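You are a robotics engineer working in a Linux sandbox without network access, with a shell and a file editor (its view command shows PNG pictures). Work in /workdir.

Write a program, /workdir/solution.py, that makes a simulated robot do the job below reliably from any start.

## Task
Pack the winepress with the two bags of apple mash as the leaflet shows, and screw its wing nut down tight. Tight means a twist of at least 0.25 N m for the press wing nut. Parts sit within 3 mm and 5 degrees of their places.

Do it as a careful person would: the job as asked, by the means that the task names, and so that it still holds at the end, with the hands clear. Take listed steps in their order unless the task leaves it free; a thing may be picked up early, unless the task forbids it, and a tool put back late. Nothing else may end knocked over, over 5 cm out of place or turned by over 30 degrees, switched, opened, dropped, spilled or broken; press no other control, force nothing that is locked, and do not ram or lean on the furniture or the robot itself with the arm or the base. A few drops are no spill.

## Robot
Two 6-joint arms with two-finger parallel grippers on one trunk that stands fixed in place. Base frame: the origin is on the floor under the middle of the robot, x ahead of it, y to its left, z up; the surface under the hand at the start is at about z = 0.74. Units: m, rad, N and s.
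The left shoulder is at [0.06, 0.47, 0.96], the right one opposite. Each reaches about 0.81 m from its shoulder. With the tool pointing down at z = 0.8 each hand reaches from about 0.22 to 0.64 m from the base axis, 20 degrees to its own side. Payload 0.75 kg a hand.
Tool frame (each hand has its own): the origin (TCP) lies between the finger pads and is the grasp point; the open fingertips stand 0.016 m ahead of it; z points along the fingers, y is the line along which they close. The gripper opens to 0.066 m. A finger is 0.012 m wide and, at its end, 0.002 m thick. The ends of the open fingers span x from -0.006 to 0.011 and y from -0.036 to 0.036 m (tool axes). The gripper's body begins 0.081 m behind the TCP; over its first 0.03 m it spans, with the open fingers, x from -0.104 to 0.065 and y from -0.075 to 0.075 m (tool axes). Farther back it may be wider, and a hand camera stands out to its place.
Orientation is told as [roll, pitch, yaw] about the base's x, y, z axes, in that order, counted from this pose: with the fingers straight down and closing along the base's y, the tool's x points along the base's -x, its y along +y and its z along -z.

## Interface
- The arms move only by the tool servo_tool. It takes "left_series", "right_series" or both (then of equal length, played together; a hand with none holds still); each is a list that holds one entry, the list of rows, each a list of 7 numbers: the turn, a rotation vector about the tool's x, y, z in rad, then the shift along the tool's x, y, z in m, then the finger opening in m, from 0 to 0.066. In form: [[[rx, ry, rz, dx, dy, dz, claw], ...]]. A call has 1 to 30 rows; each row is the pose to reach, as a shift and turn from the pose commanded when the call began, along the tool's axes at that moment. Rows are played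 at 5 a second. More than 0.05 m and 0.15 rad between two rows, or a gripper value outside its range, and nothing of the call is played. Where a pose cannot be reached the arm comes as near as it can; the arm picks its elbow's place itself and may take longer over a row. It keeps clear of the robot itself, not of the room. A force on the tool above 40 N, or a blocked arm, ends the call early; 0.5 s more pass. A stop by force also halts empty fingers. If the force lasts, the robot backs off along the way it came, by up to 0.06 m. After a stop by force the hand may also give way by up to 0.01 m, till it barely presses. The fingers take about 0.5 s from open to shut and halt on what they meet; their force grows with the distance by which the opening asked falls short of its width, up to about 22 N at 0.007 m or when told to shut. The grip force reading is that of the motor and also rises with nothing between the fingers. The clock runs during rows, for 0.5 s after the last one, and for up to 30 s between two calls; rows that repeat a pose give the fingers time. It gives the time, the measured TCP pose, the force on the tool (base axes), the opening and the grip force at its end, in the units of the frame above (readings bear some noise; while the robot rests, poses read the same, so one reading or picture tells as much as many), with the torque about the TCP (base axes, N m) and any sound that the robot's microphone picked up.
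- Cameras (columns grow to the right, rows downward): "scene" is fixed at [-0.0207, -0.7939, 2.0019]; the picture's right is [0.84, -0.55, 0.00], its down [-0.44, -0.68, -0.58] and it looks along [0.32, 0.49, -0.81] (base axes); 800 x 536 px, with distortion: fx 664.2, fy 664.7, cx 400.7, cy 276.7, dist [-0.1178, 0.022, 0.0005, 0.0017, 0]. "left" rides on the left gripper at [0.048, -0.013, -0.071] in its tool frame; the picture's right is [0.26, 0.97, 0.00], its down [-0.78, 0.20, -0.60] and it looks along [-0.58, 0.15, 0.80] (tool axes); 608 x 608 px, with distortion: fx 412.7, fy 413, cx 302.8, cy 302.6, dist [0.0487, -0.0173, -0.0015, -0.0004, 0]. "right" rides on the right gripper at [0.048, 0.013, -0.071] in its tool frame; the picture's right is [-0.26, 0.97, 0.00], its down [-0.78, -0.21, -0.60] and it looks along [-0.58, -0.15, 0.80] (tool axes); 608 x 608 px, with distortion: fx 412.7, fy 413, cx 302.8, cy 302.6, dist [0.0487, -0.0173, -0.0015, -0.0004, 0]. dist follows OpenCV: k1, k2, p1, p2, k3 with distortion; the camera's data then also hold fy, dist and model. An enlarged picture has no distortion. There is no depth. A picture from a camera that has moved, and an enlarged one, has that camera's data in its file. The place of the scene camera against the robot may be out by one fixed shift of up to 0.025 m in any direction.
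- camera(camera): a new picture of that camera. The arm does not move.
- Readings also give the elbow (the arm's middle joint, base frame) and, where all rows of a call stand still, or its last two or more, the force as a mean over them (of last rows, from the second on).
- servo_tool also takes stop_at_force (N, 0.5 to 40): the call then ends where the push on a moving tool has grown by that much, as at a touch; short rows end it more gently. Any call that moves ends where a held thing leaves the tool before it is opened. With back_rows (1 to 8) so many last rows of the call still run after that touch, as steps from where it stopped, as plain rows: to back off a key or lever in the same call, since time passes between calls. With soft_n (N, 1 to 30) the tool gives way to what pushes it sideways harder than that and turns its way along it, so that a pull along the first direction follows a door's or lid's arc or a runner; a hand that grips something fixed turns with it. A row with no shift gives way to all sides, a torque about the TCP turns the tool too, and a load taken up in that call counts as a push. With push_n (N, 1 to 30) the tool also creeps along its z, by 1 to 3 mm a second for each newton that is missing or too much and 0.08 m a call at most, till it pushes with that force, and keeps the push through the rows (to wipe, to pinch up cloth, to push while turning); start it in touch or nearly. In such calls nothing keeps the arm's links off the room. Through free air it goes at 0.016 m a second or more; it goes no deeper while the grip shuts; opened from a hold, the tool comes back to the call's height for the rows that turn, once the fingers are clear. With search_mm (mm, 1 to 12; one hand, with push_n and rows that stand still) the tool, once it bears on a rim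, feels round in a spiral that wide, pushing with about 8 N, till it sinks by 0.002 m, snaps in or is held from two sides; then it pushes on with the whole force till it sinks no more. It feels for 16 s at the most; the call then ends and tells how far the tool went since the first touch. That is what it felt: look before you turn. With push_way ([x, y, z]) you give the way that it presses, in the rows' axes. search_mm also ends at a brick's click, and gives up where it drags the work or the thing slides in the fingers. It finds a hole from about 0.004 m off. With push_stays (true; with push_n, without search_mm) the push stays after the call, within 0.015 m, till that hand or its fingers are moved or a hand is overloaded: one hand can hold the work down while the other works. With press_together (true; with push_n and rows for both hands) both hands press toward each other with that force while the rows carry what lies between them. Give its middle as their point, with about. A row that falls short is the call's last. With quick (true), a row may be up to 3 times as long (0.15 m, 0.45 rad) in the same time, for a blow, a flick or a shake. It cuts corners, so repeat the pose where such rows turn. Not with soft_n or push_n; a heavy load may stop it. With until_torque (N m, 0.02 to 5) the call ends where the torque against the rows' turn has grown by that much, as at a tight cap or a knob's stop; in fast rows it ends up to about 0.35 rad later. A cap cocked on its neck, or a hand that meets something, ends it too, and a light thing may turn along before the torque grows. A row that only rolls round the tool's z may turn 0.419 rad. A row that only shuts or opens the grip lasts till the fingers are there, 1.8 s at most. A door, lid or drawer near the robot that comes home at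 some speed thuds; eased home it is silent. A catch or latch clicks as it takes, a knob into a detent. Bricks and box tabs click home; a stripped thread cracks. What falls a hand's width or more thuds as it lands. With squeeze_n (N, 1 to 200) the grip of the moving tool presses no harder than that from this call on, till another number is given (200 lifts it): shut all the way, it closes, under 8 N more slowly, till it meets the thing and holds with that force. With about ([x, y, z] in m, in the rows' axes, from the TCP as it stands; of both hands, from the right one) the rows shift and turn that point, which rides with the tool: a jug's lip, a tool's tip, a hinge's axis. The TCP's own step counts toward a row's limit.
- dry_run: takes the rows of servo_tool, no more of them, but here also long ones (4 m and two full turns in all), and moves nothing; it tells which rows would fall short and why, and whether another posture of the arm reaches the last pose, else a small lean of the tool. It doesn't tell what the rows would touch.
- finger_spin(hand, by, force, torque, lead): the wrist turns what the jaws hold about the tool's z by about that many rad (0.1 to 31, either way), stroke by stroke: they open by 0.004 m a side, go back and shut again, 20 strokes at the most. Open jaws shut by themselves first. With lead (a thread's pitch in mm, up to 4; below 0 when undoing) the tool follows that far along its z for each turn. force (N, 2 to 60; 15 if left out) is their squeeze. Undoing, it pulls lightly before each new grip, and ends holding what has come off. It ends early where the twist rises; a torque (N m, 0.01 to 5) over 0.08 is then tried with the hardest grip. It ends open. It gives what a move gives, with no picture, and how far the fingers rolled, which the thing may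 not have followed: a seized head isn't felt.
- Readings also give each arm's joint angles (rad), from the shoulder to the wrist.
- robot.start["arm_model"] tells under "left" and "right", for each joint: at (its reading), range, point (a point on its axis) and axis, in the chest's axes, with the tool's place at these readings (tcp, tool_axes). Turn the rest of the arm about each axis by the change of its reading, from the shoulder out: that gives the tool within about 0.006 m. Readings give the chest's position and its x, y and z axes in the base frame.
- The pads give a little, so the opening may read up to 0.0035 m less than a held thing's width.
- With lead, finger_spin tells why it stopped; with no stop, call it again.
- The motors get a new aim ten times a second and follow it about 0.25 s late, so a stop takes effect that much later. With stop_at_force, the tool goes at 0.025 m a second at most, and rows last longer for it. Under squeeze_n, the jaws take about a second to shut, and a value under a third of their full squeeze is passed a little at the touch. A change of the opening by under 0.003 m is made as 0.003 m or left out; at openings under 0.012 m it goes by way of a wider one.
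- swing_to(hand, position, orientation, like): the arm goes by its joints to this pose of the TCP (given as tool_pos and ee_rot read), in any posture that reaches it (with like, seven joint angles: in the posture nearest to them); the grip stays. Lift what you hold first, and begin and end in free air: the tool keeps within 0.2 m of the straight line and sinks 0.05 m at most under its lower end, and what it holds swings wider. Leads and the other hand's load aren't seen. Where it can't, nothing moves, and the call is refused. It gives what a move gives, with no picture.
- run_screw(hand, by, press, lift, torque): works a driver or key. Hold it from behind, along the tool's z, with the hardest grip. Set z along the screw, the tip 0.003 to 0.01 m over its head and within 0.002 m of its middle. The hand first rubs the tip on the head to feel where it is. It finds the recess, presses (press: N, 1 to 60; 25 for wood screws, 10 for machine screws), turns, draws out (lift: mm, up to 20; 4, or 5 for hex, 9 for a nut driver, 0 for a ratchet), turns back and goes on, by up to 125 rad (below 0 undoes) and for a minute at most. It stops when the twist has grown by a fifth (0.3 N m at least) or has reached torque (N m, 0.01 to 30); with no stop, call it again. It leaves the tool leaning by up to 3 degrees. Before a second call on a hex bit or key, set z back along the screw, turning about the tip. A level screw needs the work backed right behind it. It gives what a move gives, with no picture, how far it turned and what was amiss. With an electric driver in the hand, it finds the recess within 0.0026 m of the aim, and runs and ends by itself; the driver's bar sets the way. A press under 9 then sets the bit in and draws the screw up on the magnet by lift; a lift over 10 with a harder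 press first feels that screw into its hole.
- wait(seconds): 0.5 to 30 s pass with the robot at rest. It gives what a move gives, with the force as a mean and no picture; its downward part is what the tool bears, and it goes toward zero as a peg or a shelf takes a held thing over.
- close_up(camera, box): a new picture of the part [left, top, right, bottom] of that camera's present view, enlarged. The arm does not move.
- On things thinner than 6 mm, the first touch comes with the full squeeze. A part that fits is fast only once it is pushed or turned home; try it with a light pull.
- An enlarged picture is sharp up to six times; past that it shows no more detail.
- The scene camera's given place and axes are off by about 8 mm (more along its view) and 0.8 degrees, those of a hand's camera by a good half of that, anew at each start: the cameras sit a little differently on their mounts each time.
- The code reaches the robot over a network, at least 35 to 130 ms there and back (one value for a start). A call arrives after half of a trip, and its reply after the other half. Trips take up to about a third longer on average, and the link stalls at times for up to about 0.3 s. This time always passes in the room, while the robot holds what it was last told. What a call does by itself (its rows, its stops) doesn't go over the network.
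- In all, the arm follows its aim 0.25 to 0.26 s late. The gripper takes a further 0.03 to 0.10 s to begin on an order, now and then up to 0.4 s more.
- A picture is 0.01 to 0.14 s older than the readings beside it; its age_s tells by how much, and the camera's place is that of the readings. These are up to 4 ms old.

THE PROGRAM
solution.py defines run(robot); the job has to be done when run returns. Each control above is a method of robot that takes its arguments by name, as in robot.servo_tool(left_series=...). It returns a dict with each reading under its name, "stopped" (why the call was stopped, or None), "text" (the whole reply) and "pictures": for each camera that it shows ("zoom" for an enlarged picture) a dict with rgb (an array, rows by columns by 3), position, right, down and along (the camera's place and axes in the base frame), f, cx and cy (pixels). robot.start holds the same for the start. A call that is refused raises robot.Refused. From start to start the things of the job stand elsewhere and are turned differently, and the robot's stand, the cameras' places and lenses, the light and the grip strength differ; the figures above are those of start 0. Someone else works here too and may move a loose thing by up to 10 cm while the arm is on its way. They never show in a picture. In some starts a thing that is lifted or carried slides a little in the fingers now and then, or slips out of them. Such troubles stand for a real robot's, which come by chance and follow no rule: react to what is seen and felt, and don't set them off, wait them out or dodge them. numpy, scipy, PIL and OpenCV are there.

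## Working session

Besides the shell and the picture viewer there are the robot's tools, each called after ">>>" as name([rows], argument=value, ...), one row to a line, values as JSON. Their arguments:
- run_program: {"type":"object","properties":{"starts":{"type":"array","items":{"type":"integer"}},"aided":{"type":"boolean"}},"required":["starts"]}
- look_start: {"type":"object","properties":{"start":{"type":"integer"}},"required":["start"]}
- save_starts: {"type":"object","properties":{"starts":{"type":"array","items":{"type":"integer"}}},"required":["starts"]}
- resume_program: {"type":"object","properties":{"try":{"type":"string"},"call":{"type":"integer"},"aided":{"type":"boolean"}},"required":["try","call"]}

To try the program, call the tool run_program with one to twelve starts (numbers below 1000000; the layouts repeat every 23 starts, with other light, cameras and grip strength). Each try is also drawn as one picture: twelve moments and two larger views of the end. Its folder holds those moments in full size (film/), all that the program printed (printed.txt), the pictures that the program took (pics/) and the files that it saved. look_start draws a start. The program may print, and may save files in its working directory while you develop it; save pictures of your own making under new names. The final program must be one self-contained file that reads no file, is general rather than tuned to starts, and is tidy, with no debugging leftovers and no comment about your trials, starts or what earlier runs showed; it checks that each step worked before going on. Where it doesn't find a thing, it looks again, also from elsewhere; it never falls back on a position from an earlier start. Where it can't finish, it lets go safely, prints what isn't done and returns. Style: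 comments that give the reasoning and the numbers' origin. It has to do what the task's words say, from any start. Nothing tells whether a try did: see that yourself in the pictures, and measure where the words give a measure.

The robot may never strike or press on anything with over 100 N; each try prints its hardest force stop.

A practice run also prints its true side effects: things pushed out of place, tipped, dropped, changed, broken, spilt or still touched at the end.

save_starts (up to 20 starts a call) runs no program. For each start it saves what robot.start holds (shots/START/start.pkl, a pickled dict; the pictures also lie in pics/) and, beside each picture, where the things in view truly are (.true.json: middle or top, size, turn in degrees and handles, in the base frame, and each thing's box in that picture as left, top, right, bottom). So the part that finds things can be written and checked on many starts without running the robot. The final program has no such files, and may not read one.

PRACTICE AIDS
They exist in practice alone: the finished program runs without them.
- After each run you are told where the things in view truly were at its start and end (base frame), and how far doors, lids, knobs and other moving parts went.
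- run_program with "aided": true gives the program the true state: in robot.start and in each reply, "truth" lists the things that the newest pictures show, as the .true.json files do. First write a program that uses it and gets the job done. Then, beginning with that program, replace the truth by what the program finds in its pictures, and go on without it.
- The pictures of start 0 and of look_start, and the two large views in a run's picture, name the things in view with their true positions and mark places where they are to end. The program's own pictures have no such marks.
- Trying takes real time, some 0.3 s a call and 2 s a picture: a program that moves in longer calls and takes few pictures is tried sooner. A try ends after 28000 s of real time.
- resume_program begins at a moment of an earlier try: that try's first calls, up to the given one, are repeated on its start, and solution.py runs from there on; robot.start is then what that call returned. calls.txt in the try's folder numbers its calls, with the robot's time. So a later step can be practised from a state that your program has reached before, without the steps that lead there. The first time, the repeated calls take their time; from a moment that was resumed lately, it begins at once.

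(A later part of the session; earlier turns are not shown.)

```bash
cd /workdir && cat src/70_bench.py
```

```text
# ---------------------------------------------------------------- knowing where everything is

def spread_of(across, up, tilt, yaw):
    return np.array([across * MM, across * MM, up * MM, tilt * DEG, tilt * DEG, yaw * DEG])


def as_hiders(bodies):
    return [Body(body.shape, body.pose) for body in bodies]


def loosen(views, spot):
    """Let a fit correct these hand cameras by what the arm's model may be out, a hand's length away."""
    for view in views:
        view.camera.expect(view.camera.guess, spread_of(1.5, 1.5, 0.3, 0.3), pose(spot))


class Bench:
    """The work top as the program knows it. The press, where the scene camera first sees it, fixes
    the frame; each arm is then calibrated against the press."""

    def __init__(self, robot):
        self.robot, self.arms = robot, [Arm(robot, name) for name in ("left", "right")]
        self.arms[0].twin, self.arms[1].twin = self.arms[::-1]
        self.scene = Node(stated_pose(robot.start["pictures"]["scene"]))
        self.fixtures, self.things, self.chance = [], [], np.random.default_rng(0)
        self.mishaps, self.lost = [], []        # spots at which something went wrong, and parts lost sight of

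    def bodies(self, without=()):
        return self.fixtures + [thing for thing in self.things if thing not in without]

    def room(self, arm, without=(), alone=True):
        return Room(arm, self.bodies([*without, arm.load]) + ([] if alone else arm.twin.bodies()), self.area)

    # -- moving about

    def travel(self, arm, goal, berth=WIDE):
        arm.fix, arm.watching = np.eye(4), False
        for q in self.room(arm, alone=False).route(goal, berth):
            arm.follow([q], 0.35 if arm.load else 0.8)

    def park(self, arm):
        if abs(arm.goal - arm.parked).max() > 0.1:
            self.travel(arm, arm.parked)

    def viewpoints(self, arm, spot, distances, berth, also=()):
        """Clear postures in which the hand's camera sees a spot, above the fingers in its picture."""
        count, chance, room = 1500, self.chance, self.room(arm, alone=False)
        away = unit(chance.normal(0, 0.6, (count, 3)) + UP + unit(arm.base[:3, 3] - spot) * 0.6)
        right = unit(np.cross(away, chance.normal(size=(count, 3))))
        cameras = pose(spot + away * chance.uniform(*distances, (count, 1)),
                       np.stack([right, np.cross(right, away), -away], -1) @ about(0, -14 * DEG))
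        tools = cameras @ inv(arm.mount)
        q = arm.joints(tools)[(strain(arm, [tools, tools]) < 0.5) & (tools[:, 2, 2] < -0.4)][:160]
        room.bodies += also
        return q[room.clearance(q, arm.opening, fine=False, far=berth + MM) > berth] if len(q) else q

    def watch(self, arm, targets):
        """One picture tells a held part's distance poorly, and the fingers hide much of it. So post the
        other hand where it sees most of the part at these poses, and across this hand's line of sight."""
        watcher, shape, tools = arm.twin, arm.load.shape, targets @ inv(arm.grip)
        hands = [arm.bodies(arm.joints(tool)) for tool in (*tools, backed(tools[-1], LOOK))]
        spot, points = apply(targets[-1], shape.middle), shape.cloud(shape.radius / 5)
        watcher.opening = WIDE_OPEN
        options = self.viewpoints(watcher, spot, (0.17, 0.27), 0.025, sum(hands, []))

        def merit(q):
            eye = (watcher.tool(q) @ watcher.mount)[:3, 3]
            shown = [np.mean(trace([Body(shape, at), *hand, *self.bodies([arm.load])], eye, unit(apply(at, points) - eye))[1] == 0)
                     for at, hand in list(zip(targets, hands))[-2:]]
            return sum(shown) * norm(np.cross(unit(eye - spot), unit((tools[-1] @ arm.mount)[:3, 3] - spot))) / norm(eye - spot)

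        if len(options):
            self.travel(watcher, max(options, key=merit))
            watcher.watching = True

    # -- pictures

    def overview(self, sharp=False):
        """The scene camera's view; a sharp one is pieced together from four enlarged quarters."""
        whole = self.robot.camera(camera="scene")["pictures"]["scene"]
        height, width = whole["rgb"].shape[:2]
        boxes = [[int(v) for v in (x * width, y * height, (x + 0.51) * width, (y + 0.51) * height)]
                 for x in (0, 0.49) for y in (0, 0.49)] if sharp else []
        view = stitched(whole, [self.robot.close_up(camera="scene", box=box)["pictures"]["zoom"] for box in boxes], self.scene)
        view.blockers = [body for arm in self.arms for body in arm.bodies()]
        view.gain = view.focal * MM / (self.scene.pose[2, 3] - TABLE) * 0.8
        return view

    def look(self, arm, spot):
        """The hand camera's view, from where the arm's model puts it."""
        view = View(self.robot.camera(camera=arm.name)["pictures"][arm.name], Node(arm.tool() @ arm.mount))
        view.riders, view.blockers = arm.fingers(inv(arm.mount)), arm.twin.bodies()
        view.gain = view.focal * MM / max(norm(spot - view.camera.pose[:3, 3]), 0.09)
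        return view

    def refit(self, views, spot, across, thing=None, within=0.16):
        """Fit the loose parts near a spot to the hand's views. The arm's own error is taken up by
        the parts, so that they are right as seen from this hand."""
        near = [t for t in self.things if t is thing or not t.place and norm(t.middle - spot) < within]
        for t in near:
            t.expect(t.pose, spread_of(across, 1.3, 0.5, across) if t.upright and not self.held(t) else spread_of(*[across] * 4))
        every = fit(views, self.bodies(), (2 * across, across, 2))
        for t in near:
            count, share = support(every, t)
            t.expect(t.pose if count > 25 and share > 0.55 else t.guess)
        return every

    def locate(self, thing, views, across):
        count, share = support(self.refit(views, thing.middle, across, thing), thing)
        if count < 12 or share < 0.55:
            self.lose(thing)
            raise Trouble(f"the {thing.kind.name} is not where it was")

    def views_of_press(self, arm, doubtful=None):
        """This hand's view and the watching one's, their cameras corrected against the press. The arm's model
        is good to about 0.7 mm at the fingertips. The parts in the press may have been nudged, so they are fitted too."""
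        lookers, views = [arm] + [arm.twin] * arm.twin.watching, []
        for looker, slack in zip(lookers, (0.7, 1.5)):
            looker.fix = np.eye(4)
            spot = apply(arm.tool(), PAD)
            views.append(self.look(looker, spot))
            views[-1].camera.expect(views[-1].camera.pose, spread_of(slack, slack, 0.25, 0.25), pose(spot))
        seated = {t: t.pose for t in self.things if t.place and t.resting and t is not doubtful}
        for t, before in seated.items():
            t.expect(t.inspected, spread_of(1.2, 0.05, 0.05, 1))
            t.pose = before
        others = as_hiders(t for t in self.things if t not in seated and t is not arm.load)
        if arm.load:                    # seen by both cameras, it ties them together
            others.append(Body(arm.load.shape, arm.tool() @ arm.grip, spread_of(2, 2, 2, 2), arm.load.rough))
        every = fit(views, [*self.fixtures, *seated, *others], (5, 2))
        for t, before in seated.items():
            count, share = support(every, t)
            t.expect(t.pose if count > 60 and share > 0.7 else before)
        arm.fix = views[0].camera.pose @ inv(views[0].camera.guess)
        for view in views:
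            view.camera.expect(view.camera.pose)
        return views

    def see_load(self, arm, views):
        """Find how the held part lies in the hand. The pads fix it across the closing line, but it may slide
        along them and pivot. It is expected where it was last known for sure, unless another pose is plainly better."""
        tool, load, sure = arm.tool(), arm.load, len(views) > 1
        hiders = as_hiders(self.bodies([load]))

        def tried(start, slack, reaches):
            body = Body(load.shape, tool @ arm.gripped, rough=load.rough)
            body.expect(body.pose, np.array([slack * MM, 0.7 * MM, slack * MM, DEG, 1.5 * slack * DEG, 2 * DEG]), tool @ pose(PAD))
            body.pose = tool @ start
            count, share = support(fit(views, [body] + hiders, reaches), body)
            return share * min(count / 20, 1), inv(tool) @ body.pose

        share, grip = tried(arm.grip, 2.5 if sure else 1.5, (4, 1.5))
        if share < min(arm.grip_seen - 0.06, 0.85):
            pivots = [pose(PAD) @ pose(rot=about(1, angle * DEG)) @ pose(-PAD) @ arm.grip for angle in (0, 10, -10, 20, -20)]
            other = max((tried(start, 5, (10, 5, 1.5)) for start in pivots), key=lambda result: result[0])
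            if other[0] > max(share + 0.06, 0.62):
                (share, grip), sure = other, True
        if share > 0.5:
            arm.grip, arm.grip_seen, arm.gripped = grip, share, grip if sure else arm.gripped
        load.expect(tool @ arm.grip)
        return share > 0.5

    def inspect(self, thing, views):
        """Fit a part that has been put in: once level on its seat, which gives the sharper answer,
        and once free. It rests on its seat unless the free fit matches clearly better."""
        seated = flat(*thing.middle[:2], thing.place.frame[2, 3], yaw_of(thing.pose)) @ pose(-thing.shape.middle * (1, 1, 0))
        results = []
        for at, spread, bonus in ((seated, spread_of(3, 0.1, 0.1, 3), 0.1), (thing.pose, spread_of(3, 3, 3, 3), 0)):
            thing.expect(at, spread)
            results.append((support(fit(views, self.bodies(), (7, 3, 1.5)), thing)[1] + bonus, bonus > 0, thing.pose))
        share, level, at = max(results, key=lambda result: result[0])
        thing.expect(at)
        thing.inspected = at
        thing.resting = level or thing.kind is NUTS and at[2, 3] < seated[2, 3]      # it may be some way down its thread
        if share < 0.6:
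            self.lose(thing)
        return share >= 0.6

    def undisturbed(self):
        """Whether the scene camera shows no bare table where a loose part should lie."""
        view = self.overview()
        # The scene camera's error moves the outlines by some millimetres, so only table well clear of anything counts.
        green = ndimage.minimum_filter(colour_chances(view.rgb)[..., GREEN], int(12 * view.gain) | 1)
        for thing in (t for t in self.things if not t.place and t.kind is not PINS):
            pixels = view.project(apply(thing.pose, thing.shape.cloud(9 * MM)))
            pixels = pixels[view.inside(pixels)]
            pixels = pixels[trace([thing] + view.hiders, self.scene.pose[:3, 3], view.rays(pixels))[1] == 0].round().astype(int)
            if len(pixels) > 10 and green[pixels[:, 1], pixels[:, 0]].mean() > 0.55:
                return False
        return True

    # -- when something is not where it was

    def missing(self, kind):
        return kind.count - sum(thing.kind is kind for thing in self.things)

    def held(self, thing):
        return any(arm.load is thing for arm in self.arms)

    def lose(self, thing):
        if self.held(thing):
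            return
        self.things.remove(thing)
        self.mishaps.append(thing.middle)
        self.lost.append(thing)
        for pin in [t for t in self.things if thing.kind is HOLDERS and t.kind is PINS and norm(t.middle - thing.middle) < 0.05]:
            self.things.remove(pin)

    def survey(self):
        """Strike out the loose parts that the scene camera no longer shows, then look for all that
        is missing: where it was last seen, where the scene camera hints, and all round the press."""
        for arm in self.arms:
            self.park(arm)
        view, ring = self.overview(sharp=True), [about(2, angle) @ (0.15, 0, 0) for angle in np.arange(6) * 60 * DEG]
        for thing in [t for t in self.things if not t.place and t.kind is not PINS]:
            trial = Body(thing.shape, thing.pose, spread_of(5, 1, 1, 4), thing.rough)
            count, share = support(fit([view], [trial] + as_hiders(self.bodies([thing])), (8, 4)), trial)
            if count > 12 and share < 0.6:
                self.lose(thing)
        evidence, seen = Evidence(view, self.bodies(), self.area), []
        top = apply(self.press.pose, (0, 0, 0.13))
        hints = [spot for kind in filter(self.missing, KINDS) for spot in evidence.leads(kind.shape)]
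        below = [np.r_[spot[:2], TABLE + 0.02] for spot in self.mishaps]
        if any(norm((spot - top)[:2]) < 0.16 and spot[2] > TABLE + 0.06 for spot in self.mishaps):
            self.check_press()
        for spot in hints[:1] + below + hints[1:] + [top, *apply(self.press.pose, ring)]:
            if any(map(self.missing, KINDS)) and all(norm(spot - other) > 0.05 for other in seen):
                self.examine(spot)
                seen.append(spot)
        self.mishaps, self.lost = [], [thing for thing in self.lost if self.missing(thing.kind)]

    def look_round(self, spot, distances):
        """Up to three views of a spot: from above, and from two sides that differ as much as may be."""
        offers = []
        for arm in self.arms:
            arm.opening = WIDE_OPEN
            options = self.viewpoints(arm, spot, distances, 0.035)
            sides = unit((arm.tool(options) @ arm.mount)[:, :3, 3] - spot)
            steep = sides[:, 2] > min(0.72, np.median(np.r_[sides[:, 2], 0]))
            offers.append((np.sum(sides[:, 2] > 0.72) - 100 * norm(arm.base[:3, 3] - spot), arm, options[steep], sides[steep]))
        _, arm, options, sides = max(offers, key=lambda offer: offer[0])
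        self.park(arm.twin)
        views = []
        for _ in range(min(len(options), 3)):
            used = [unit(view.camera.pose[:3, 3] - spot) for view in views]
            self.travel(arm, options[(np.minimum(norm(sides[:, None] - used).min(1), 0.7) if used else sides[:, 2]).argmax()])
            views.append(self.look(arm, spot))
        return views

    def check_press(self):
        """Measure the parts in the press once more, now from above and with no hand in the way."""
        spot = apply(self.press.pose, (0, 0, 0.13))
        views = self.look_round(spot, (0.19, 0.25))
        self.inspect_all(views, spot)
        for thing in self.things:
            thing.checked = True

    def inspect_all(self, views, spot):
        seated = [t for t in self.things if t.place and t.kind is not NUTS]
        for t in seated:
            t.expect(t.pose, spread_of(2, 0.1, 0.1, 2) if t.resting else spread_of(3, 3, 3, 3))
        loosen(views, spot)
        every = fit(views, self.fixtures + seated + as_hiders(t for t in self.things if t not in seated), (6, 3, 1.5))
        for view in views:
            view.camera.expect(view.camera.pose)
        plain = [t for t in seated if support(every, t)[0] > (40 if t.kind is PINS else 120)]
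        for t in seated:
            t.expect(t.pose if t in plain else t.guess)
        for t in plain:
            self.inspect(t, views)

    def examine(self, spot):
        """Add the missing parts that lie near a spot."""
        views = self.look_round(spot, (0.24, 0.32))
        if views:
            self.refit(views, spot, 5)
            self.add_missing(views, spot)

    def add_missing(self, views, spot):
        for kind in KINDS:
            for _ in range(self.missing(kind)):
                thing = self.make_out(kind, views, spot)
                if thing is None:
                    break
                self.things.append(thing)
                for place in self.vacancies(kind):
                    if offset(kind.shape, thing.pose, place.target(place.nearest_turn(thing.pose))) < (18 if kind is NUTS else 12) * MM:
                        thing.place = place
                        self.inspect(thing, views)
                        break

    def vacancies(self, kind):
        return [p for places in self.steps for p in places if p.kind is kind and not any(t.place is p for t in self.things)]

    def make_out(self, kind, views, spot):
        """The part of this kind that the views show near a spot, lying in any attitude, or None."""
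        shape, hiders = kind.shape, as_hiders(self.bodies())
        evidences = [Evidence(view, hiders, self.area) for view in views]
        usual = [place.target(place.turns[0]) for place in self.vacancies(kind)] + [t.pose for t in self.lost if t.kind is kind]
        usual += [t.pose @ hole for t in self.things for hole in HOLES if t.kind is HOLDERS and kind is PINS]
        flips = [pose(shape.middle, about(axis, np.pi)) @ pose(-shape.middle) for axis in range(3)]

        def tried(at):
            thing = Thing(kind, at)
            thing.expect(at, spread_of(6, 6, 8, 8), pose(thing.middle))
            loosen(views, thing.middle)
            count, share = support(fit(views, [thing] + hiders, (9, 4, 2)), thing)
            points = apply(thing.pose, shape.cloud(shape.radius / 9))[None].astype(np.float32)
            sound = (gaps_to(points[0, :, None], hiders, MM) < -4 * MM).mean() < 0.2
            stray = sum(evidence.cover(shape, points)[0] for evidence in evidences) / (len(views) * shape.radius ** 2)
            for view in views:
                view.camera.expect(view.camera.guess)
            return count * (share - 0.4) * (1 if sound and stray > 0.05 else 0.01), thing, count * (share - 0.6) > 8 and sound and stray > 0.05

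        starts = [settled(shape, at) for at in tumbled(shape, evidences, spot, self.chance)]
        starts += [at for at in usual if norm(at[:3, 3] - spot) < 0.2]
        best = max((tried(at) for at in starts), key=lambda result: result[0])
        # The best may still be the wrong way round, or caught on a neighbouring edge.
        jolts = [step(self.chance.normal(0, (0.08 * shape.radius,) * 3 + (0.08, 0.08, 0.2))) for _ in range(10)]
        for change in flips + jolts:
            best = max(best, tried(settled(shape, best[1].pose @ change)), key=lambda result: result[0])
        _, thing, plain = best
        at = thing.pose @ flips[0] if kind.two_faced and thing.pose[2, 2] < 0 else thing.pose
        middle = apply(at, shape.middle)
        if at[2, 2] > np.cos(5 * DEG) and abs(at[2, 3] - TABLE) < 8 * MM:
            at = pose(middle, about(2, yaw_of(at))) @ pose(-shape.middle)
        thing.expect(at)
        return thing if plain else None

    # -- at the start

    def set_up(self):
        for arm in self.arms:
            arm.anchor()
            arm.follow([arm.parked])
        view = self.overview(sharp=True)
        self.area = table_area(view)
        self.find_fixtures(view)
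        self.steps = leaflet_steps(self.press.pose)
        self.find_parts(view)
        views = [view]
        for arm in self.arms:
            self.see_fingers(arm)
            views += self.calibrate(arm)
            self.park(arm)
        # The hands' views also put the loose parts right, and through them the scene camera.
        self.scene.expect(self.scene.pose, spread_of(10, 15, 1, 1.5), self.press.pose)
        for across in (7, 4):
            self.refit(views, self.press.pose[:3, 3], across, within=1.0)
        self.scene.expect(self.scene.pose)
        self.area = table_area(view)

    def find_fixtures(self, view):
        evidence = Evidence(view, [], self.area)
        found = evidence.matches(PRESS, tries=3)
        if not found or found[0][0] < 0.3:
            raise Trouble("the press is not in sight")
        # Its three feet fit in three ways; the spout and the rib tell which is right.
        options = [Body(PRESS, found[0][1] @ flat(yaw=yaw), spread_of(8, 0.01, 0.01, 8), 0.3 * MM) for yaw in (0, 120 * DEG, -120 * DEG)]
        self.press = max(options, key=lambda body: np.prod(support(fit([view], [body], (12, 6, 4)), body)))
        self.press.expect(self.press.pose)
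        evidence.account_for([self.press])
        self.fixtures = [self.press] + [Body(LEAFLET, at) for _, at in evidence.matches(LEAFLET, tries=3)[:1]]

    def find_parts(self, view):
        """The parts that stand upright on the table. The surest go first, and what they account
        for is no longer mistaken for a piece of their neighbours in the second round."""
        for least in (0.45, 0.25):
            evidence, found = Evidence(view, self.bodies(), self.area), []
            hiders = as_hiders(self.bodies())
            for kind in filter(self.missing, KINDS[:-1]):
                shape = FULL_HOLDER if kind is HOLDERS else kind.shape
                for score, at in evidence.matches(shape, kind.period)[:kind.count + 3]:
                    body = Body(shape, at, spread_of(5, 0.01, 0.01, 6), kind.rough)
                    count, share = support(fit([view], [body] + hiders, (8, 4)), body)
                    found += [(score * share, kind, body.pose)] if count * (share - 0.6) > 3 else []
            for merit, kind, at in sorted(found, key=lambda match: -match[0] * match[1].shape.radius ** 0.5):
                points = apply(at, kind.shape.cloud(9 * MM))[:, None].astype(np.float32)
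                if merit > least and self.missing(kind) and (gaps_to(points, self.bodies(), MM) < 0).mean() < 0.1:
                    self.things.append(Thing(kind, at))
        self.things += [Thing(PINS, thing.pose @ hole) for thing in self.things if thing.kind is HOLDERS for hole in HOLES]

    def see_fingers(self, arm):
        """Where the camera sits on the hand, from how it sees the fingertips at two openings."""
        for opening in (0.024, WIDE_OPEN):
            arm.set_fingers(opening)
            view = self.look(arm, arm.tool()[:3, 3])
            tool = arm.tool()
            tips = arm.fingers(tool, FINGER_TIPS, rough=0.3 * MM)
            view.riders, view.blockers = [], arm.fingers(tool, FINGER_ROOTS)
            results = []
            for depth in (0, 8 * MM, -8 * MM):
                view.camera.expect(tool @ arm.mount @ flat(z=depth), spread_of(7, 7, 0.7, 0.7))
                _, share = support(fit([view], tips, (14, 8, 4, 1.5)), *tips)
                results.append((share, inv(tool) @ view.camera.pose, view.camera.information))
            share, mount, information = max(results, key=lambda result: result[0])
            if share > 0.7:
                arm.sightings.append((None, mount, information))
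                arm.calibrate()

    def calibrate(self, arm):
        """Look at the press from postures that differ as much as may be. Until the first looks
        have told otherwise, the hand may be 6 degrees and several centimetres from its readings.
        Returns the views."""
        postures, views = [], []
        for _ in range(14):
            rough = len(postures) < 2
            berth = (0.09, 0.06, 0.04)[min(len(postures), 2)]
            spot = apply(self.press.pose, (0, 0, 0.07))
            options = self.viewpoints(arm, spot, (0.3, 0.45) if rough else (0.22, 0.4), berth)
            novelty = norm((options[:, None] - np.array(postures or [arm.goal])) * (2, 2, 2, 1, 1, 0.3)).min(1)
            self.travel(arm, options[novelty.argmax() if postures else novelty.argsort()[self.chance.integers(5)]], berth)
            view = self.look(arm, spot)
            view.camera.expect(view.camera.pose, spread_of(*((30, 30, 6, 6) if rough else (10, 10, 2, 2))))
            align(view, self.bodies(), (14 if rough else 5) * DEG, (10 if rough else 3) * DEG)
            count, share = support(fit([view], self.fixtures + as_hiders(self.things), (25, 12, 5, 2)), self.press)
            if count > 100 and share > 0.55:
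                arm.sightings.append((arm.q, view.camera.pose, view.camera.information))
                arm.calibrate()
                postures.append(arm.q)
                views.append(view)
            if len(postures) == 7:
                for q, view in zip(postures, views):
                    view.camera.expect(arm.tool(q) @ arm.mount)
                return views
        raise Trouble(f"the {arm.name} hand's camera does not make out the press")
```

```bash
cd /workdir && cat src/77_shove.py; sed -n 1,260p src/80_job.py
```

```text
# ---------------------------------------------------------------- where no grasp gets hold of a part

FORK = 16 * MM                      # the fingertips push side by side, this far apart
STAND_OFF = 8 * MM
# A bag on its side is 2 mm too long for the fingers. Fingertips that rub up one of its ends roll it over
# the other: this is that end's arc (forward, up), drawn out by a quarter so that they keep pressing.
ROLL_UP = np.array([(3, 0), (19, 20), (42, 35), (69, 42), (88, 42)]) * MM


class Shove:
    """Stands a fallen bag up, or slides a part to where there is more room for the hand."""

    def __init__(self, bench, thing):
        self.bench, self.thing, offers = bench, thing, []
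        rots = np.array([about(0, side * DEG) @ about(1, -lean * DEG) @ DOWN @ about(2, flip) for flip in (0, np.pi)
                         for lean in range(-24, 61, 12) for side in range(-48, 49, 12)])
        # The tools that have the leading edge of their fingertips at the origin.
        edges = np.array([(-1.3, 0, 14), (8.7, 0, 14)]) * MM @ np.swapaxes(rots, 1, 2)
        hands = pose(-edges[np.arange(len(rots)), edges[..., 0].argmax(1)], rots)
        for cost, frame, path, least_lean, travel in self.strokes():
            tools = np.array([frame @ shifted(hands, (forward, 0, up)) for forward, up in ((-STAND_OFF, 0), *path)])
            tools = np.array([backed(tools[0], LOOK), *tools, backed(tools[-1], 40 * MM)])
            for arm in bench.arms:
                costs = cost + strain(arm, tools) + leaning(tools[0], 70 * DEG) + np.where(rots[:, 0, 2] > np.sin(least_lean), 0, np.inf)
                offers += [(costs[n], arm, tools[:, n], frame[:3, 0] * travel) for n in np.flatnonzero(costs < np.inf)]
        self.offer = cheapest(offers, self.surcharge, tries=900)[1]

    def strokes(self):
        """(cost, frame at the first touch with x forward, path, the hand's least lean, how far the part goes)"""
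        bench, thing, chance = self.bench, self.thing, self.bench.chance
        points, others = apply(thing.pose, thing.shape.cloud(6 * MM)), bench.bodies([thing])
        floor, top = points[:, 2].min(), points[:, 2].max()
        options = [(heading, floor + height, chance.normal(0, thing.shape.radius / 6), [(travel, 0)], -np.pi / 2, travel, 6 + 2 * chance.random())
                   for heading in np.arange(24) * 15 * DEG for height in (5 * MM, 10 * MM, 16 * MM) for travel in (0.03, 0.06)]
        if thing.kind is BAGS and abs(thing.pose[2, 2]) < 0.5:
            height = top - (14 if thing.pose[2, 0] > 0 else 9) * MM           # just under the end's rounded rim
            options += [(np.arctan2(*side * thing.pose[1::-1, 2]), height, 0, ROLL_UP, 20 * DEG, 0.07, 0) for side in (1, -1)]
        for heading, height, aside, path, least_lean, travel, cost in options:
            frame = flat(*thing.middle[:2], height, heading) @ flat(y=aside)
            local = apply(inv(frame), points)
            met = local[(abs(local[:, 1]) < FORK / 2 + 4 * MM) & (local[:, 2] > -MM), 0]
            swept = (points[::5] + np.linspace(0, travel, 5)[:, None, None] * frame[:3, 0] + 2 * MM * UP).astype(np.float32)
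            gaps, edge = gaps_to(swept, others, 0.06), swept[..., 0].min(1) - bench.area[0]
            if len(met) and gaps.min() > min(gaps[0] - MM, 3 * MM) and edge[-1] > min(edge[0], 0.02):
                x, y, _ = swept[-1].mean(0)
                cost += 50 * (0.06 - gaps[-1]) + 10 * np.hypot(x - 0.38, max(abs(y) - 0.25, 0))      # towards easy reach
                yield cost, frame @ flat(met.min()), path, least_lean, travel

    def surcharge(self, arm, tools, _):
        room, q = self.bench.room(arm, [self.thing]), arm.joints(tools)
        gap = room.clearance(between(q[:2], 0.05), FORK, between_fingers=[self.thing], far=6 * MM).min()
        return tightness(gap if gap < 0 else min(gap, room.clearance(between(q[1:], 0.05), FORK, far=6 * MM).min()))

    def carry_out(self):
        bench, thing, (arm, tools, travel) = self.bench, self.thing, self.offer
        bench.park(arm.twin)
        arm.opening, own, views = FORK, inv(thing.pose), []
        bench.travel(arm, arm.joints(tools[0]))
        for tool in (backed(tools[1], 30 * MM), tools[1]):
            views.append(bench.look(arm, thing.middle))
            bench.locate(thing, views, 5)
            # The stroke follows the part as it is seen now, but keeps level.
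            change = thing.pose @ own
            change = pose(thing.middle, about(2, yaw_of(change))) @ pose(-apply(inv(change), thing.middle))
            arm.slide_to(change @ tool, within=1.5 * MM)
        arm.follow(arm.joints(change @ tools[2:-1]), 0.12, free=False, stop_at_force=25)
        arm.slide_to(change @ tools[-1])
        thing.expect(shifted(thing.pose, travel))
        bench.lose(thing)


# ---------------------------------------------------------------- the job

def squared_up(lay, grasp):
    """How a part that lay so between the open fingers lies once they have shut on the site of this
    grasp: centred between the pads and turned flat against them."""
    site, across = apply(lay @ grasp, PAD), lay[:3, :3] @ unit(grasp[:3, 1] * (1, 1, 0))
    return pose(site * (1, 0, 1), turn(np.cross(across, (0, 1, 0)))) @ pose(-site) @ lay


def lined_up(thing, target):
    """The pose of a part once it is slid and turned to stand over a target; height and tilt stay."""
    now, then = (flat(*apply(at, thing.shape.middle * (1, 1, 0))[:2], 0, yaw_of(at)) for at in (thing.pose, target))
    return then @ inv(now) @ thing.pose


class Packer:
    """Brings the parts to their places, one at a time."""

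    def __init__(self, bench):
        self.bench, self.twist = bench, None
        self.planner = self.errand = None
        self.detours = self.failures = 0        # since a part was last put in its place

    # -- one part

    def grasp(self, arm, thing, k):
        """Close in on a part, looking at it three times, and shut the fingers. Returns how it lies in the hand."""
        bench, kind = self.bench, thing.kind
        grasp, width = kind.grasps[k], kind.widths[k]

        def look():
            return bench.views_of_press(arm, thing) if thing.place else [bench.look(arm, thing.middle)]

        roomy = reach_gap(bench.room(arm, [thing], alone=False), kind, thing.pose, grasp, width + ROOMY) > 4 * MM
        arm.opening = min(width + (ROOMY if roomy else NARROW + 2 * MM), WIDE_OPEN)
        bench.travel(arm, arm.joints(backed(thing.pose @ grasp, LOOK)))
        views = []
        for ahead, across in ((32 * MM, 7), (0, 3)):
            views += look()
            bench.locate(thing, views, across)
            arm.slide_to(backed(thing.pose @ grasp, ahead), within=1.2 * MM)
        bench.locate(thing, views + look(), 2)
        if norm(step_of(inv(thing.pose @ grasp) @ arm.tool())[:3]) > 1.5 * MM:
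            arm.slide_to(thing.pose @ grasp, within=1.2 * MM)
        if arm.force[2] > BEARING:              # fingertips that stand on the table would dig in as they shut
            arm.slide_to(shifted(arm.tool(), 1.5 * MM * UP), 0.15, free=False)
        arm.set_fingers(0)
        if not -8 * MM < arm.width - width < 3 * MM or arm.width < EMPTY:
            raise Trouble(f"the fingers closed to {arm.width / MM:.0f} mm on the {kind.name}")
        lay = squared_up(inv(arm.tool()) @ thing.pose, grasp)
        # Which way up a fallen block lies, 22 or 24 mm wide, the fingers tell better than pictures.
        if kind is BLOCKS and kind.true[k] and (arm.width > 21.9 * MM) != (width > 23 * MM):
            lay = lay @ pose(BLOCK.middle, about(0, np.pi / 2)) @ pose(-BLOCK.middle)
        return lay

    def hold(self, arm, thing, lay):
        arm.load, arm.grip, arm.gripped, arm.grip_seen = thing, lay, lay, 0.85
        self.errand, thing.place = thing.place, None

    def check_load(self, arm):
        """A black part may not stand out between the black fingers, so look again from higher up."""
        for _ in range(3):
            if self.bench.see_load(arm, [self.bench.look(arm, arm.tool()[:3, 3])]):
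                return
            arm.slide_to(shifted(arm.tool(arm.goal), 12 * MM * UP), 0.2)
        raise Trouble(f"the {arm.load.kind.name} does not lie in the hand as it should")

    def take(self, arm, k, thing):
        self.bench.park(arm.twin)
        self.hold(arm, thing, self.grasp(arm, thing, k))
        arm.slide_to(shifted(arm.tool(arm.goal), lift_of(thing.kind) * UP), 0.2, within=6 * MM)
        self.check_load(arm)

    def hand_over(self, giver, at, k):
        bench, taker = self.bench, giver.twin
        bench.travel(giver, giver.joints(at @ inv(giver.grip)))
        self.check_load(giver)
        lay = self.grasp(taker, giver.load, k)
        self.hold(taker, self.let_go(giver, NARROW), lay)
        giver.slide_to(backed(giver.tool(giver.goal), LOOK), 0.25)
        self.check_load(taker)
        bench.park(giver)

    def guide(self, arm, target, within):
        """Bring the held part to a pose, correcting by what the cameras see there. Returns False
        if it has shifted in the fingers, as it does when it catches on something."""
        grip = arm.grip
        for _ in range(3):
            arm.slide_to(target @ inv(arm.grip), 0.2, within=0.7 * within)
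            self.bench.see_load(arm, self.bench.views_of_press(arm))
            if offset(arm.load.shape, grip, arm.grip) > 4 * MM:
                return False
            if offset(arm.load.shape, arm.load.pose, lined_up(arm.load, target)) < within:
                break
        return True

    def entry(self, place, target):
        """Pins and boards have to find their way into the basket halves as these really stand."""
        middle, baskets = apply(target, place.kind.shape.middle), [t for t in self.bench.things if t.place and t.kind is BASKETS]
        if len(baskets) < 2 or place.kind not in (PINS, BOARDS):
            return target
        drifts = np.array([apply(t.pose @ inv(t.place.frame), middle) - middle for t in baskets]) * (1, 1, 0)
        skew = np.cross([t.place.frame[:3, 0] for t in baskets], drifts).sum(0) / (2 * SOCKET[0] * MM)
        return pose(middle + drifts.mean(0), turn(skew * (place.kind is PINS))) @ pose(-middle) @ target

    def lead_in(self, arm, place, turned_by, way):
        """Follow the way into a place, going back one stage whenever the part catches."""
        stage = 0
        for _ in range(len(way) + 6):
            smooth = self.guide(arm, self.entry(place, place.target(turned_by, *way[stage])), 1.0 * MM if stage else 2.5 * MM)
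            stage = stage + 1 if smooth else max(stage - 1, 0)
            if stage == len(way):
                return
        raise Trouble(f"the {place.kind.name} keeps catching on its way in")

    def press_home(self, arm, target):
        """Lower the held part onto its seat. Where it is held up, circle with a light push till it sinks.
        A pin whose prongs are over half in sinks by itself, so there the fingers needn't get right down."""
        for radius in (0, 2 * MM, 3 * MM, 4 * MM):
            high = arm.load.pose[2, 3] - target[2, 3]
            if radius:
                angles = np.linspace(0, 4 * np.pi, 17)[1:]
                circle = np.c_[np.cos(angles), np.sin(angles), np.zeros(16)] * radius * np.sin(angles / 4)[:, None]
                tools = np.array([shifted(target @ inv(arm.grip), shift + max(high - 4 * MM, -MM) * UP) for shift in circle])
                arm.follow(arm.joints(tools), 0.04, free=False)
                high = (arm.tool() @ arm.grip)[2, 3] - target[2, 3]
            for _ in range(8):
                arm.slide_to(shifted(target, max(high - 5 * MM, -MM) * UP) @ inv(arm.grip), 0.15, free=False)
                before, high = high, (arm.tool() @ arm.grip)[2, 3] - target[2, 3]
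                if before < 4 * MM or before - high < 2 * MM:
                    break
            self.bench.see_load(arm, self.bench.views_of_press(arm))
            if arm.load.pose[2, 3] - target[2, 3] < (10 if arm.load.kind is PINS else 4.5) * MM:
                return
        raise Trouble(f"the {arm.load.kind.name} does not go home")

    def centre(self, arm, target):
        """Pressing home leaves a part a millimetre or two off. Ease it a hair off its seat and correct that."""
        load, height = arm.load, arm.load.pose[2, 3] + 1.5 * MM
        for _ in range(4):
            wanted = lined_up(load, target)
            if offset(load.shape, load.pose, wanted) < 0.9 * MM:
                return
            arm.slide_to(shifted(wanted, (height - wanted[2, 3]) * UP) @ inv(arm.grip), 0.15, within=0.7 * MM)
            self.bench.see_load(arm, self.bench.views_of_press(arm))

    def let_go(self, arm, spare):
        thing, arm.load = arm.load, None
        thing.expect(arm.tool() @ arm.grip)
        arm.set_fingers(arm.width + 2 * MM + spare)
        return thing

    def start_thread(self, arm, place, turned_by):
        """Give the nut up to a quarter turn. If the arm is stopped in that, the nut is on its thread all the same."""
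        for twist in np.arange(1, 7) * 15 * DEG:
            tool = place.target(turned_by - twist, 0, -3 * MM) @ inv(arm.grip)
            if arm.line(tool) is None or arm.line(backed(tool, LOOK), tool) is None:
                return
            try:
                arm.slide_to(tool, free=False)
            except Trouble:
                return arm.anchor()

    def put(self, arm, place, turned_by):
        bench, kind, way = self.bench, place.kind, place.kind.way
        if self.errand is place:                # it was only lifted off its seat, to be put in anew
            way = [(0, lift_of(kind)), way[-1]]
        else:
            bench.travel(arm, arm.joints(place.target(turned_by, *way[0]) @ inv(arm.grip)))
        arm.load.expect(arm.tool() @ arm.grip)
        bench.watch(arm, np.array([place.target(turned_by, out, up) for out, up in (*way, (0, 0))]))
        bench.see_load(arm, bench.views_of_press(arm))
        self.lead_in(arm, place, turned_by, way)
        self.press_home(arm, self.entry(place, place.target(turned_by)))
        if kind is NUTS:
            self.start_thread(arm, place, turned_by)
        else:
            self.centre(arm, place.target(turned_by))
        self.leave(arm, place)
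        self.detours = self.failures = 0

    def set_straight(self, arm, k, thing):
        """Slide a part that rests a little off its place."""
        bench, place = self.bench, thing.place
        bench.park(arm.twin)
        self.hold(arm, thing, self.grasp(arm, thing, k))
        bench.watch(arm, thing.pose[None])
        bench.see_load(arm, bench.views_of_press(arm))
        self.centre(arm, place.target(place.nearest_turn(thing.pose)))
        self.leave(arm, place)

    def leave(self, arm, place):
        thing, views = self.let_go(arm, NARROW), []
        thing.place, thing.inspected, thing.resting, thing.checked = place, thing.pose, False, False
        thing.times_put += 1
        for back in (30 * MM, 40 * MM):
            arm.slide_to(backed(arm.tool(arm.goal), back), 0.25)
            views += self.bench.views_of_press(arm, thing)
        if not self.bench.inspect(thing, views):
            raise Trouble(f"the {thing.kind.name} is not seen in its place")

    def set_down(self, arm, rests):
        """Set the load down on the table in the first of these ways that can be done, if any."""
        bench, spots = self.bench, ((self.planner.stopover(arm, *rest), rest[1]) for rest in rests)
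        at, fall = next((spot for spot in spots if spot[0] is not None), (None, None))
        if at is None:
            return False
        bench.travel(arm, arm.joints(shifted(at, LIFT * UP) @ inv(arm.grip)))
        bench.see_load(arm, [bench.look(arm, at[:3, 3])])
        arm.slide_to(shifted(at, 3 * MM * UP) @ inv(arm.grip), 0.2, within=2 * MM)
        arm.slide_to(shifted(at, -2 * MM * UP) @ inv(arm.grip), 0.15, free=False)
        thing = self.let_go(arm, ROOMY - 2 * MM)
        thing.expect(at @ fall)
        arm.slide_to(backed(arm.tool(arm.goal), LOOK))
        if thing.upright and thing.kind is not PINS:
            bench.locate(thing, [bench.look(arm, thing.middle)], 4)
        else:
            bench.lose(thing)                   # it may have settled any way
        return True

    def deliver(self, arm):
        """Put the load in its place. If this hand can't, set it down for a better grasp or pass it on."""
        for _ in range(3):
            offer = self.planner.place(arm)
            if offer:
                return self.put(arm, *offer)
            self.detours += 1
            if self.set_down(arm, arm.load.kind.rests):
                return None
            offer = self.planner.meeting(arm)
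            if offer is None:
                break
            self.hand_over(arm, *offer)
            arm = arm.twin
        raise Trouble(f"the {arm.load.kind.name} can't be brought to its place as it is held")

    def choose(self, things, places, limit):
        self.planner = Planner(self.bench, things, places, np.clip(2 * (self.failures - 1), 0, 5))
        return self.planner.pick(limit)

    def shove(self, things):
        shoves = (Shove(self.bench, thing) for thing in things if not thing.place)
        shove = next((shove for shove in shoves if shove.offer), None)
        if shove is None:
            raise Trouble(f"no hand gets at a {things[0].kind.name}")
        shove.carry_out()

    def bring_one(self, places):
        kind = places[0].kind
        things = [t for t in self.bench.things if t.kind is kind and t.place in (None, *places)]
        if not things:
            raise Trouble(f"no {kind.name} is in sight")
        offer = self.choose(things, places, np.inf if self.detours else 7.5)
        if offer is None:
            return self.shove(things)
        arm, k, thing = offer
        if thing.slides_home:
            self.set_straight(arm, k, thing)
```

```bash
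cd /workdir && sed -n 261,430p src/80_job.py; cat src/75_crank.py
```

```text
        else:
            self.take(arm, k, thing)
            self.deliver(arm)

    def take_off(self, thing):
        """Take a part out of the press again, the way it went in, and set it down."""
        place, turned_by = thing.place, thing.place.nearest_turn(thing.pose)
        if thing.kind is NUTS:
            self.twist = None
            Crank(self.bench, thing, -1).undo(place.frame[2, 3] + PITCH)
        offer = self.choose([thing], [place], 0)
        if offer is None:
            raise Trouble(f"no grasp gets the {thing.kind.name} out again")
        self.take(*offer)
        arm = offer[0]
        for out, up in (stage for stage in thing.kind.way[::-1] if stage[1] >= lift_of(thing.kind)):
            arm.slide_to(shifted(arm.tool(arm.goal), (place.target(turned_by, out, up) - thing.pose)[:3, 3]), 0.2)
            thing.expect(arm.tool(arm.goal) @ arm.grip)
        self.unload(arm)

    # -- after a mishap

    def draw_back(self, arm):
        """Get an empty hand clear of whatever it may be near, and park it."""
        if abs(arm.goal - arm.parked).max() > 0.1:
            if arm.width > EMPTY:
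                arm.set_fingers(max(arm.opening, arm.width + NARROW))
            back = arm.line(backed(arm.tool(), 50 * MM))
            if back is not None:
                arm.follow(back[1:], 0.3)
            self.bench.park(arm)

    def unload(self, arm):
        """Lift the load clear and set it down: as it should rest, else as it hangs, else with the hand more upright."""
        raised = arm.line(shifted(arm.tool(), lift_of(arm.load.kind) * UP))
        if raised is not None:
            arm.follow(raised[1:], 0.2)
        self.bench.see_load(arm, [self.bench.look(arm, arm.tool()[:3, 3])])
        fingers = arm.tool()[:3, 2]
        righting = unit(np.cross(UP, fingers)) * np.arccos(-fingers[2])
        hanging = [(turn(share * righting) @ arm.load.pose[:3, :3], np.eye(4)) for share in (0, 0.3, 0.6, 1)]
        if not self.set_down(arm, [*arm.load.kind.rests, *hanging]):
            raise Trouble(f"there is no free spot for the {arm.load.kind.name}")

    def free_hands(self):
        bench = self.bench
        for arm in bench.arms:
            if not arm.anchored:
                bench.mishaps.append(arm.tool()[:3, 3])
                arm.anchor()
            if arm.load:
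                arm.set_fingers(0)
                if arm.width < EMPTY:
                    bench.lose(self.let_go(arm, 0))
        for arm in sorted(bench.arms, key=lambda arm: arm.load is not None):
            if arm.load:
                self.unload(arm)
            self.draw_back(arm)

    def recover(self):
        self.free_hands()
        self.bench.survey()

    # -- the whole job

    def above(self, place):
        """The parts that later steps have put in, the last step's first."""
        index = next(index for index, step in enumerate(self.bench.steps) if place in step)
        return [t for step in self.bench.steps[:index:-1] for t in self.bench.things if t.place in step]

    def sits_well(self, thing):
        """A fresh part is held to about half the tolerance, since later steps may nudge it. One that has others
        on it is held to what the pictures' own error leaves. The more often it was put, the more is let pass."""
        above = self.above(thing.place)
        if any(t.kind is not PINS for t in above):
            return thing.place.miss(thing.inspected) < min(0.78 + 0.03 * len(above), 0.92) + 0.03 * thing.times_put
        return thing.resting and thing.place.miss(thing.pose, fresh=True) < 0.45 + 0.1 * thing.times_put

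    def open_places(self):
        """Those of the first step that has any."""
        steps = ([p for p in step if not any(t.place is p and self.sits_well(t) for t in self.bench.things)] for step in self.bench.steps)
        return next(filter(None, steps), [])

    def screw_down(self):
        for thing in self.bench.things:
            thing.checked = False
        self.twist = Crank(self.bench, next(t for t in self.bench.things if t.kind is NUTS), 1).screw_down()

    def see_to(self, places):
        """Pins are always within reach, and they leave a basket half play enough to slide it.
        Anything else that lies on a faulty part has to come off first."""
        kind, above = places[0].kind, self.above(places[0])
        slight = all(any(t.place is p and t.slides_home and t.times_put < 4 for t in self.bench.things) for p in places)
        if not above or kind is PINS or slight and kind is BASKETS and above[0].kind is PINS:
            self.bring_one(places)
        else:
            self.take_off(above[0])

    def next_move(self):
        """Do what comes next, but first find what is lost and check each step that seems finished.
        Returns whether there was anything left to do."""
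        bench = self.bench
        if bench.mishaps or any(map(bench.missing, KINDS)) or not bench.undisturbed():
            bench.survey()
        places = self.open_places()
        step = next((step for step in bench.steps if places and places[0] in step), [])
        if any(t.place and not t.checked and t.place not in step and t.kind is not NUTS for t in bench.things):
            bench.check_press()
        elif places:
            self.see_to(places)
        elif self.twist:
            return False
        else:
            self.screw_down()
        return True

    def pack(self):
        """Make move after move, putting things in order after each mishap, for as long as there is hope."""
        shaken, most, moves = False, 0, 0
        while moves < 45:
            placed = sum(thing.place is not None for thing in self.bench.things)
            moves, most = (0, placed) if placed > most else (moves + 1, most)
            try:
                if shaken:
                    self.recover()
                elif not self.next_move():
                    return
                shaken = False
            except Trouble as trouble:
                print(f"Trying again: {trouble}.")
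                shaken, self.failures = True, self.failures + 1
        raise Trouble("it did not work out after many tries")

    def stand_back(self):
        for _ in range(3):
            try:
                return self.free_hands()
            except Trouble as trouble:
                print(f"Could not draw back: {trouble}.")

    def report(self):
        for places in self.bench.steps[:-1]:
            for place in places:
                if not any(t.place is place and t.resting and place.miss(t.inspected) < 1 for t in self.bench.things):
                    print(f"Not done: a {place.kind.name} is not in its place.")
        print(f"The wing nut is tight, at about {self.twist:.2f} N m." if self.twist else "Not done: the wing nut is not tight.")


def run(robot):
    bench, packer = Bench(robot), None
    try:
        bench.set_up()
        packer = Packer(bench)
        packer.pack()
    except Trouble as trouble:
        print(f"Stopping: {trouble}.")
    if packer:
        packer.stand_back()
        packer.report()
    else:
        print("Not done: nothing has been packed.")


# ---------------------------------------------------------------- screwing the nut down

WING = 24.9 * MM                    # height of the wings' axis above the nut's underside
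LEVER = 42 * MM                     # where the finger pushes a wing: just inside its knob
PITCH = 1.8 * MM                    # of the spindle's thread
SEAT = TABLE + 206 * MM             # top of the upper blocks
STROKE_END = 60 * DEG               # a stroke runs from 60 degrees before the near side to 120 after it
TIGHT = 0.40                        # N m: well over the 0.25 asked, and short of dragging the blocks round


class Crank:
    """Turns the nut by pushing a wing round with the shut fingertips, half a turn at a stroke and
    always on the side towards the arm. The press is too far off for a hand to stand upright over
    it, but this way the hand may lean. `way` is 1 to screw down and -1 to undo; angles count from
    the far side of the spindle and fall as the finger goes on."""

    def __init__(self, bench, nut, way):
        self.bench, self.nut, self.way, self.height = bench, nut, way, nut.pose[2, 3]
        self.axis, offers = bench.press.pose[:3, 3] * (1, 1, 0), []
        for arm in bench.arms:
            self.heading = np.arctan2(*(self.axis - arm.base[:3, 3])[1::-1])
            for lean in np.arange(0, 53, 4):
                for roll in np.arange(0, 360, 45):
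                    self.rot = about(2, self.heading) @ about(1, -lean * DEG) @ DOWN @ about(2, roll * DEG)
                    tools = self.tools(STROKE_END + np.arange(-1, 16) * 15 * DEG)
                    tools = np.vstack([tools, backed(tools[::-1], 50 * MM)])
                    cost = strain(arm, tools[:, None])[0] + (lean / 30) ** 2 + abs(arm.joints(tools)[0, 5]) / 10
                    if cost < np.inf and carry(tools, arm.palm.corners)[..., 2].min() > self.height + 20 * MM:
                        offers.append((cost, arm, self.rot, self.heading))
        if not offers:
            raise Trouble("no hand reaches round the wing nut")
        _, self.arm, self.rot, self.heading = min(offers, key=lambda offer: offer[0])
        self.idle = []              # (angle, twist read) while the nut runs freely: the arm's own friction

    def wing(self, angles):
        """The direction of a wing at these angles, and the way back along its path."""
        axes = about(2, self.heading + self.way * np.asarray(angles))
        return axes[..., 0], self.way * axes[..., 1]

    def tools(self, angles):
        """The tool's poses that touch a wing at these angles from behind, 12 mm from the tip.
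        There the wing's axis and the fingers' are 12 mm apart."""
        out = self.wing(angles)[0]
        touch = self.axis + LEVER * out + (self.height + WING) * UP - self.way * 12 * MM * unit(np.cross(self.rot[:, 2], out))
        return pose(touch - self.rot @ (PAD[0], 0, 2 * MM), self.rot)

    def see_nut(self, angles):
        """Find the nut's height and turn, from above both ends of the stroke."""
        bench, arm, nut, views = self.bench, self.arm, self.nut, []
        for angle in angles:
            bench.travel(arm, arm.joints(backed(self.tools(STROKE_END + angle), 70 * MM)))
            views += bench.views_of_press(arm, nut)
        results = []
        for yaw in np.arange(9) * 20 * DEG:
            nut.expect(flat(*self.axis[:2], self.height, yaw), spread_of(0.5, 3, 0.5, 10))
            results.append((np.prod(support(fit(views, [nut], (10, 4, 1.5)), nut)), nut.pose))
        nut.expect(max(results, key=lambda result: result[0])[1])
        self.height = nut.pose[2, 3]
        if support(fit(views, [nut], (1.5,)), nut)[1] < 0.55:
            bench.lose(nut)
            raise Trouble("the wing nut is not seen on the spindle")

    def begin(self):
        self.bench.park(self.arm.twin)
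        self.arm.opening = 0
        self.see_nut((0, np.pi))
        self.engage()

    def finish(self):
        self.disengage()
        self.see_nut((np.pi, 0))

    def engage(self):
        """Come down well behind the wing that is next."""
        arm, wing = self.arm, self.way * (yaw_of(self.nut.pose) - self.heading)
        self.angle = STROKE_END + (wing - STROKE_END - 10 * DEG) % np.pi + 45 * DEG
        arm.slide_to(backed(self.tools(self.angle), 50 * MM), 0.5)
        arm.slide_to(self.tools(self.angle), 0.25, free=False)
        self.advance(30 * DEG)

    def disengage(self):
        self.arm.slide_to(self.tools(self.angle + 25 * DEG), 0.15, free=False)
        self.arm.slide_to(backed(self.arm.tool(self.arm.goal), 50 * MM), 0.4)

    def advance(self, by, force=0.0, **options):
        """Move the finger on from where it is, with `force` on top. Returns how far it went."""
        arm, before = self.arm, self.angle
        path = arm.joints(self.tools(np.linspace(before, before - by, int(by / (8 * DEG)) + 2)[1:]))
        arm.follow(path - force * jacobian(path[-1]).T @ self.wing(before - by)[1] / STIFFNESS, 0.2, free=False, **options)
        angles = before + np.arange(-by / DEG - 20, 20, 0.25) * DEG
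        self.angle = angles[norm((self.tools(angles) - arm.tool())[:, :3, 3]).argmin()]
        return before - self.angle

    def push(self, by, force=0.0, **options):
        """Push the wing on, beginning a new stroke if need be. Returns how far it went, and the twist read."""
        if self.angle < STROKE_END + 5 * DEG:
            self.disengage()
            self.engage()
        went = self.advance(min(by, self.angle - STROKE_END + 5 * DEG), force, **options)
        self.height = max(self.height - self.way * PITCH * went / (2 * np.pi), SEAT)
        self.nut.expect(flat(*self.axis[:2], self.height, self.heading + self.way * self.angle))
        return went, LEVER * self.arm.force @ self.wing(self.angle)[1]

    def edge_on(self):
        """Go on in steps so short that the arm can't strip the thread, pushing harder by degrees
        where the nut holds back. Yields how far each went, and the twist less the arm's friction."""
        force = 0.0
        for _ in range(240):
            went, twist = self.push(6 * DEG, force)
            nearby = [idle for angle, idle in self.idle if abs(angle - self.angle) < 25 * DEG]
            yield went, twist - np.clip(np.median(nearby or [0.2]), 0.1, 0.3)
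            force = force + 1.5 if went < 3.5 * DEG else max(force - 1.5 * (went > 6 * DEG), 0)
            if force > 30:
                raise Trouble("the finger is stuck at the wing nut")
        raise Trouble("the wing nut does not come tight")

    def screw_down(self):
        self.begin()
        # Till the last turn the steps are long, with a stop in case the pile is higher than it should be.
        while self.height > SEAT + 1.2 * PITCH:
            _, twist = self.push(40 * DEG, stop_at_force=15)
            self.idle.append((self.angle, twist))
        twist = next(twist for went, twist in self.edge_on() if twist > TIGHT and went < 6 * DEG)
        self.finish()
        if self.height > SEAT + 3 * MM:
            raise Trouble("the wing nut is held up above the blocks")
        return twist

    def undo(self, height):
        self.begin()
        loose = max(self.height, SEAT) + PITCH / 6
        next(step for step in self.edge_on() if self.height > loose)
        while self.height < height:
            self.push(40 * DEG, stop_at_force=15)
        self.finish()
```

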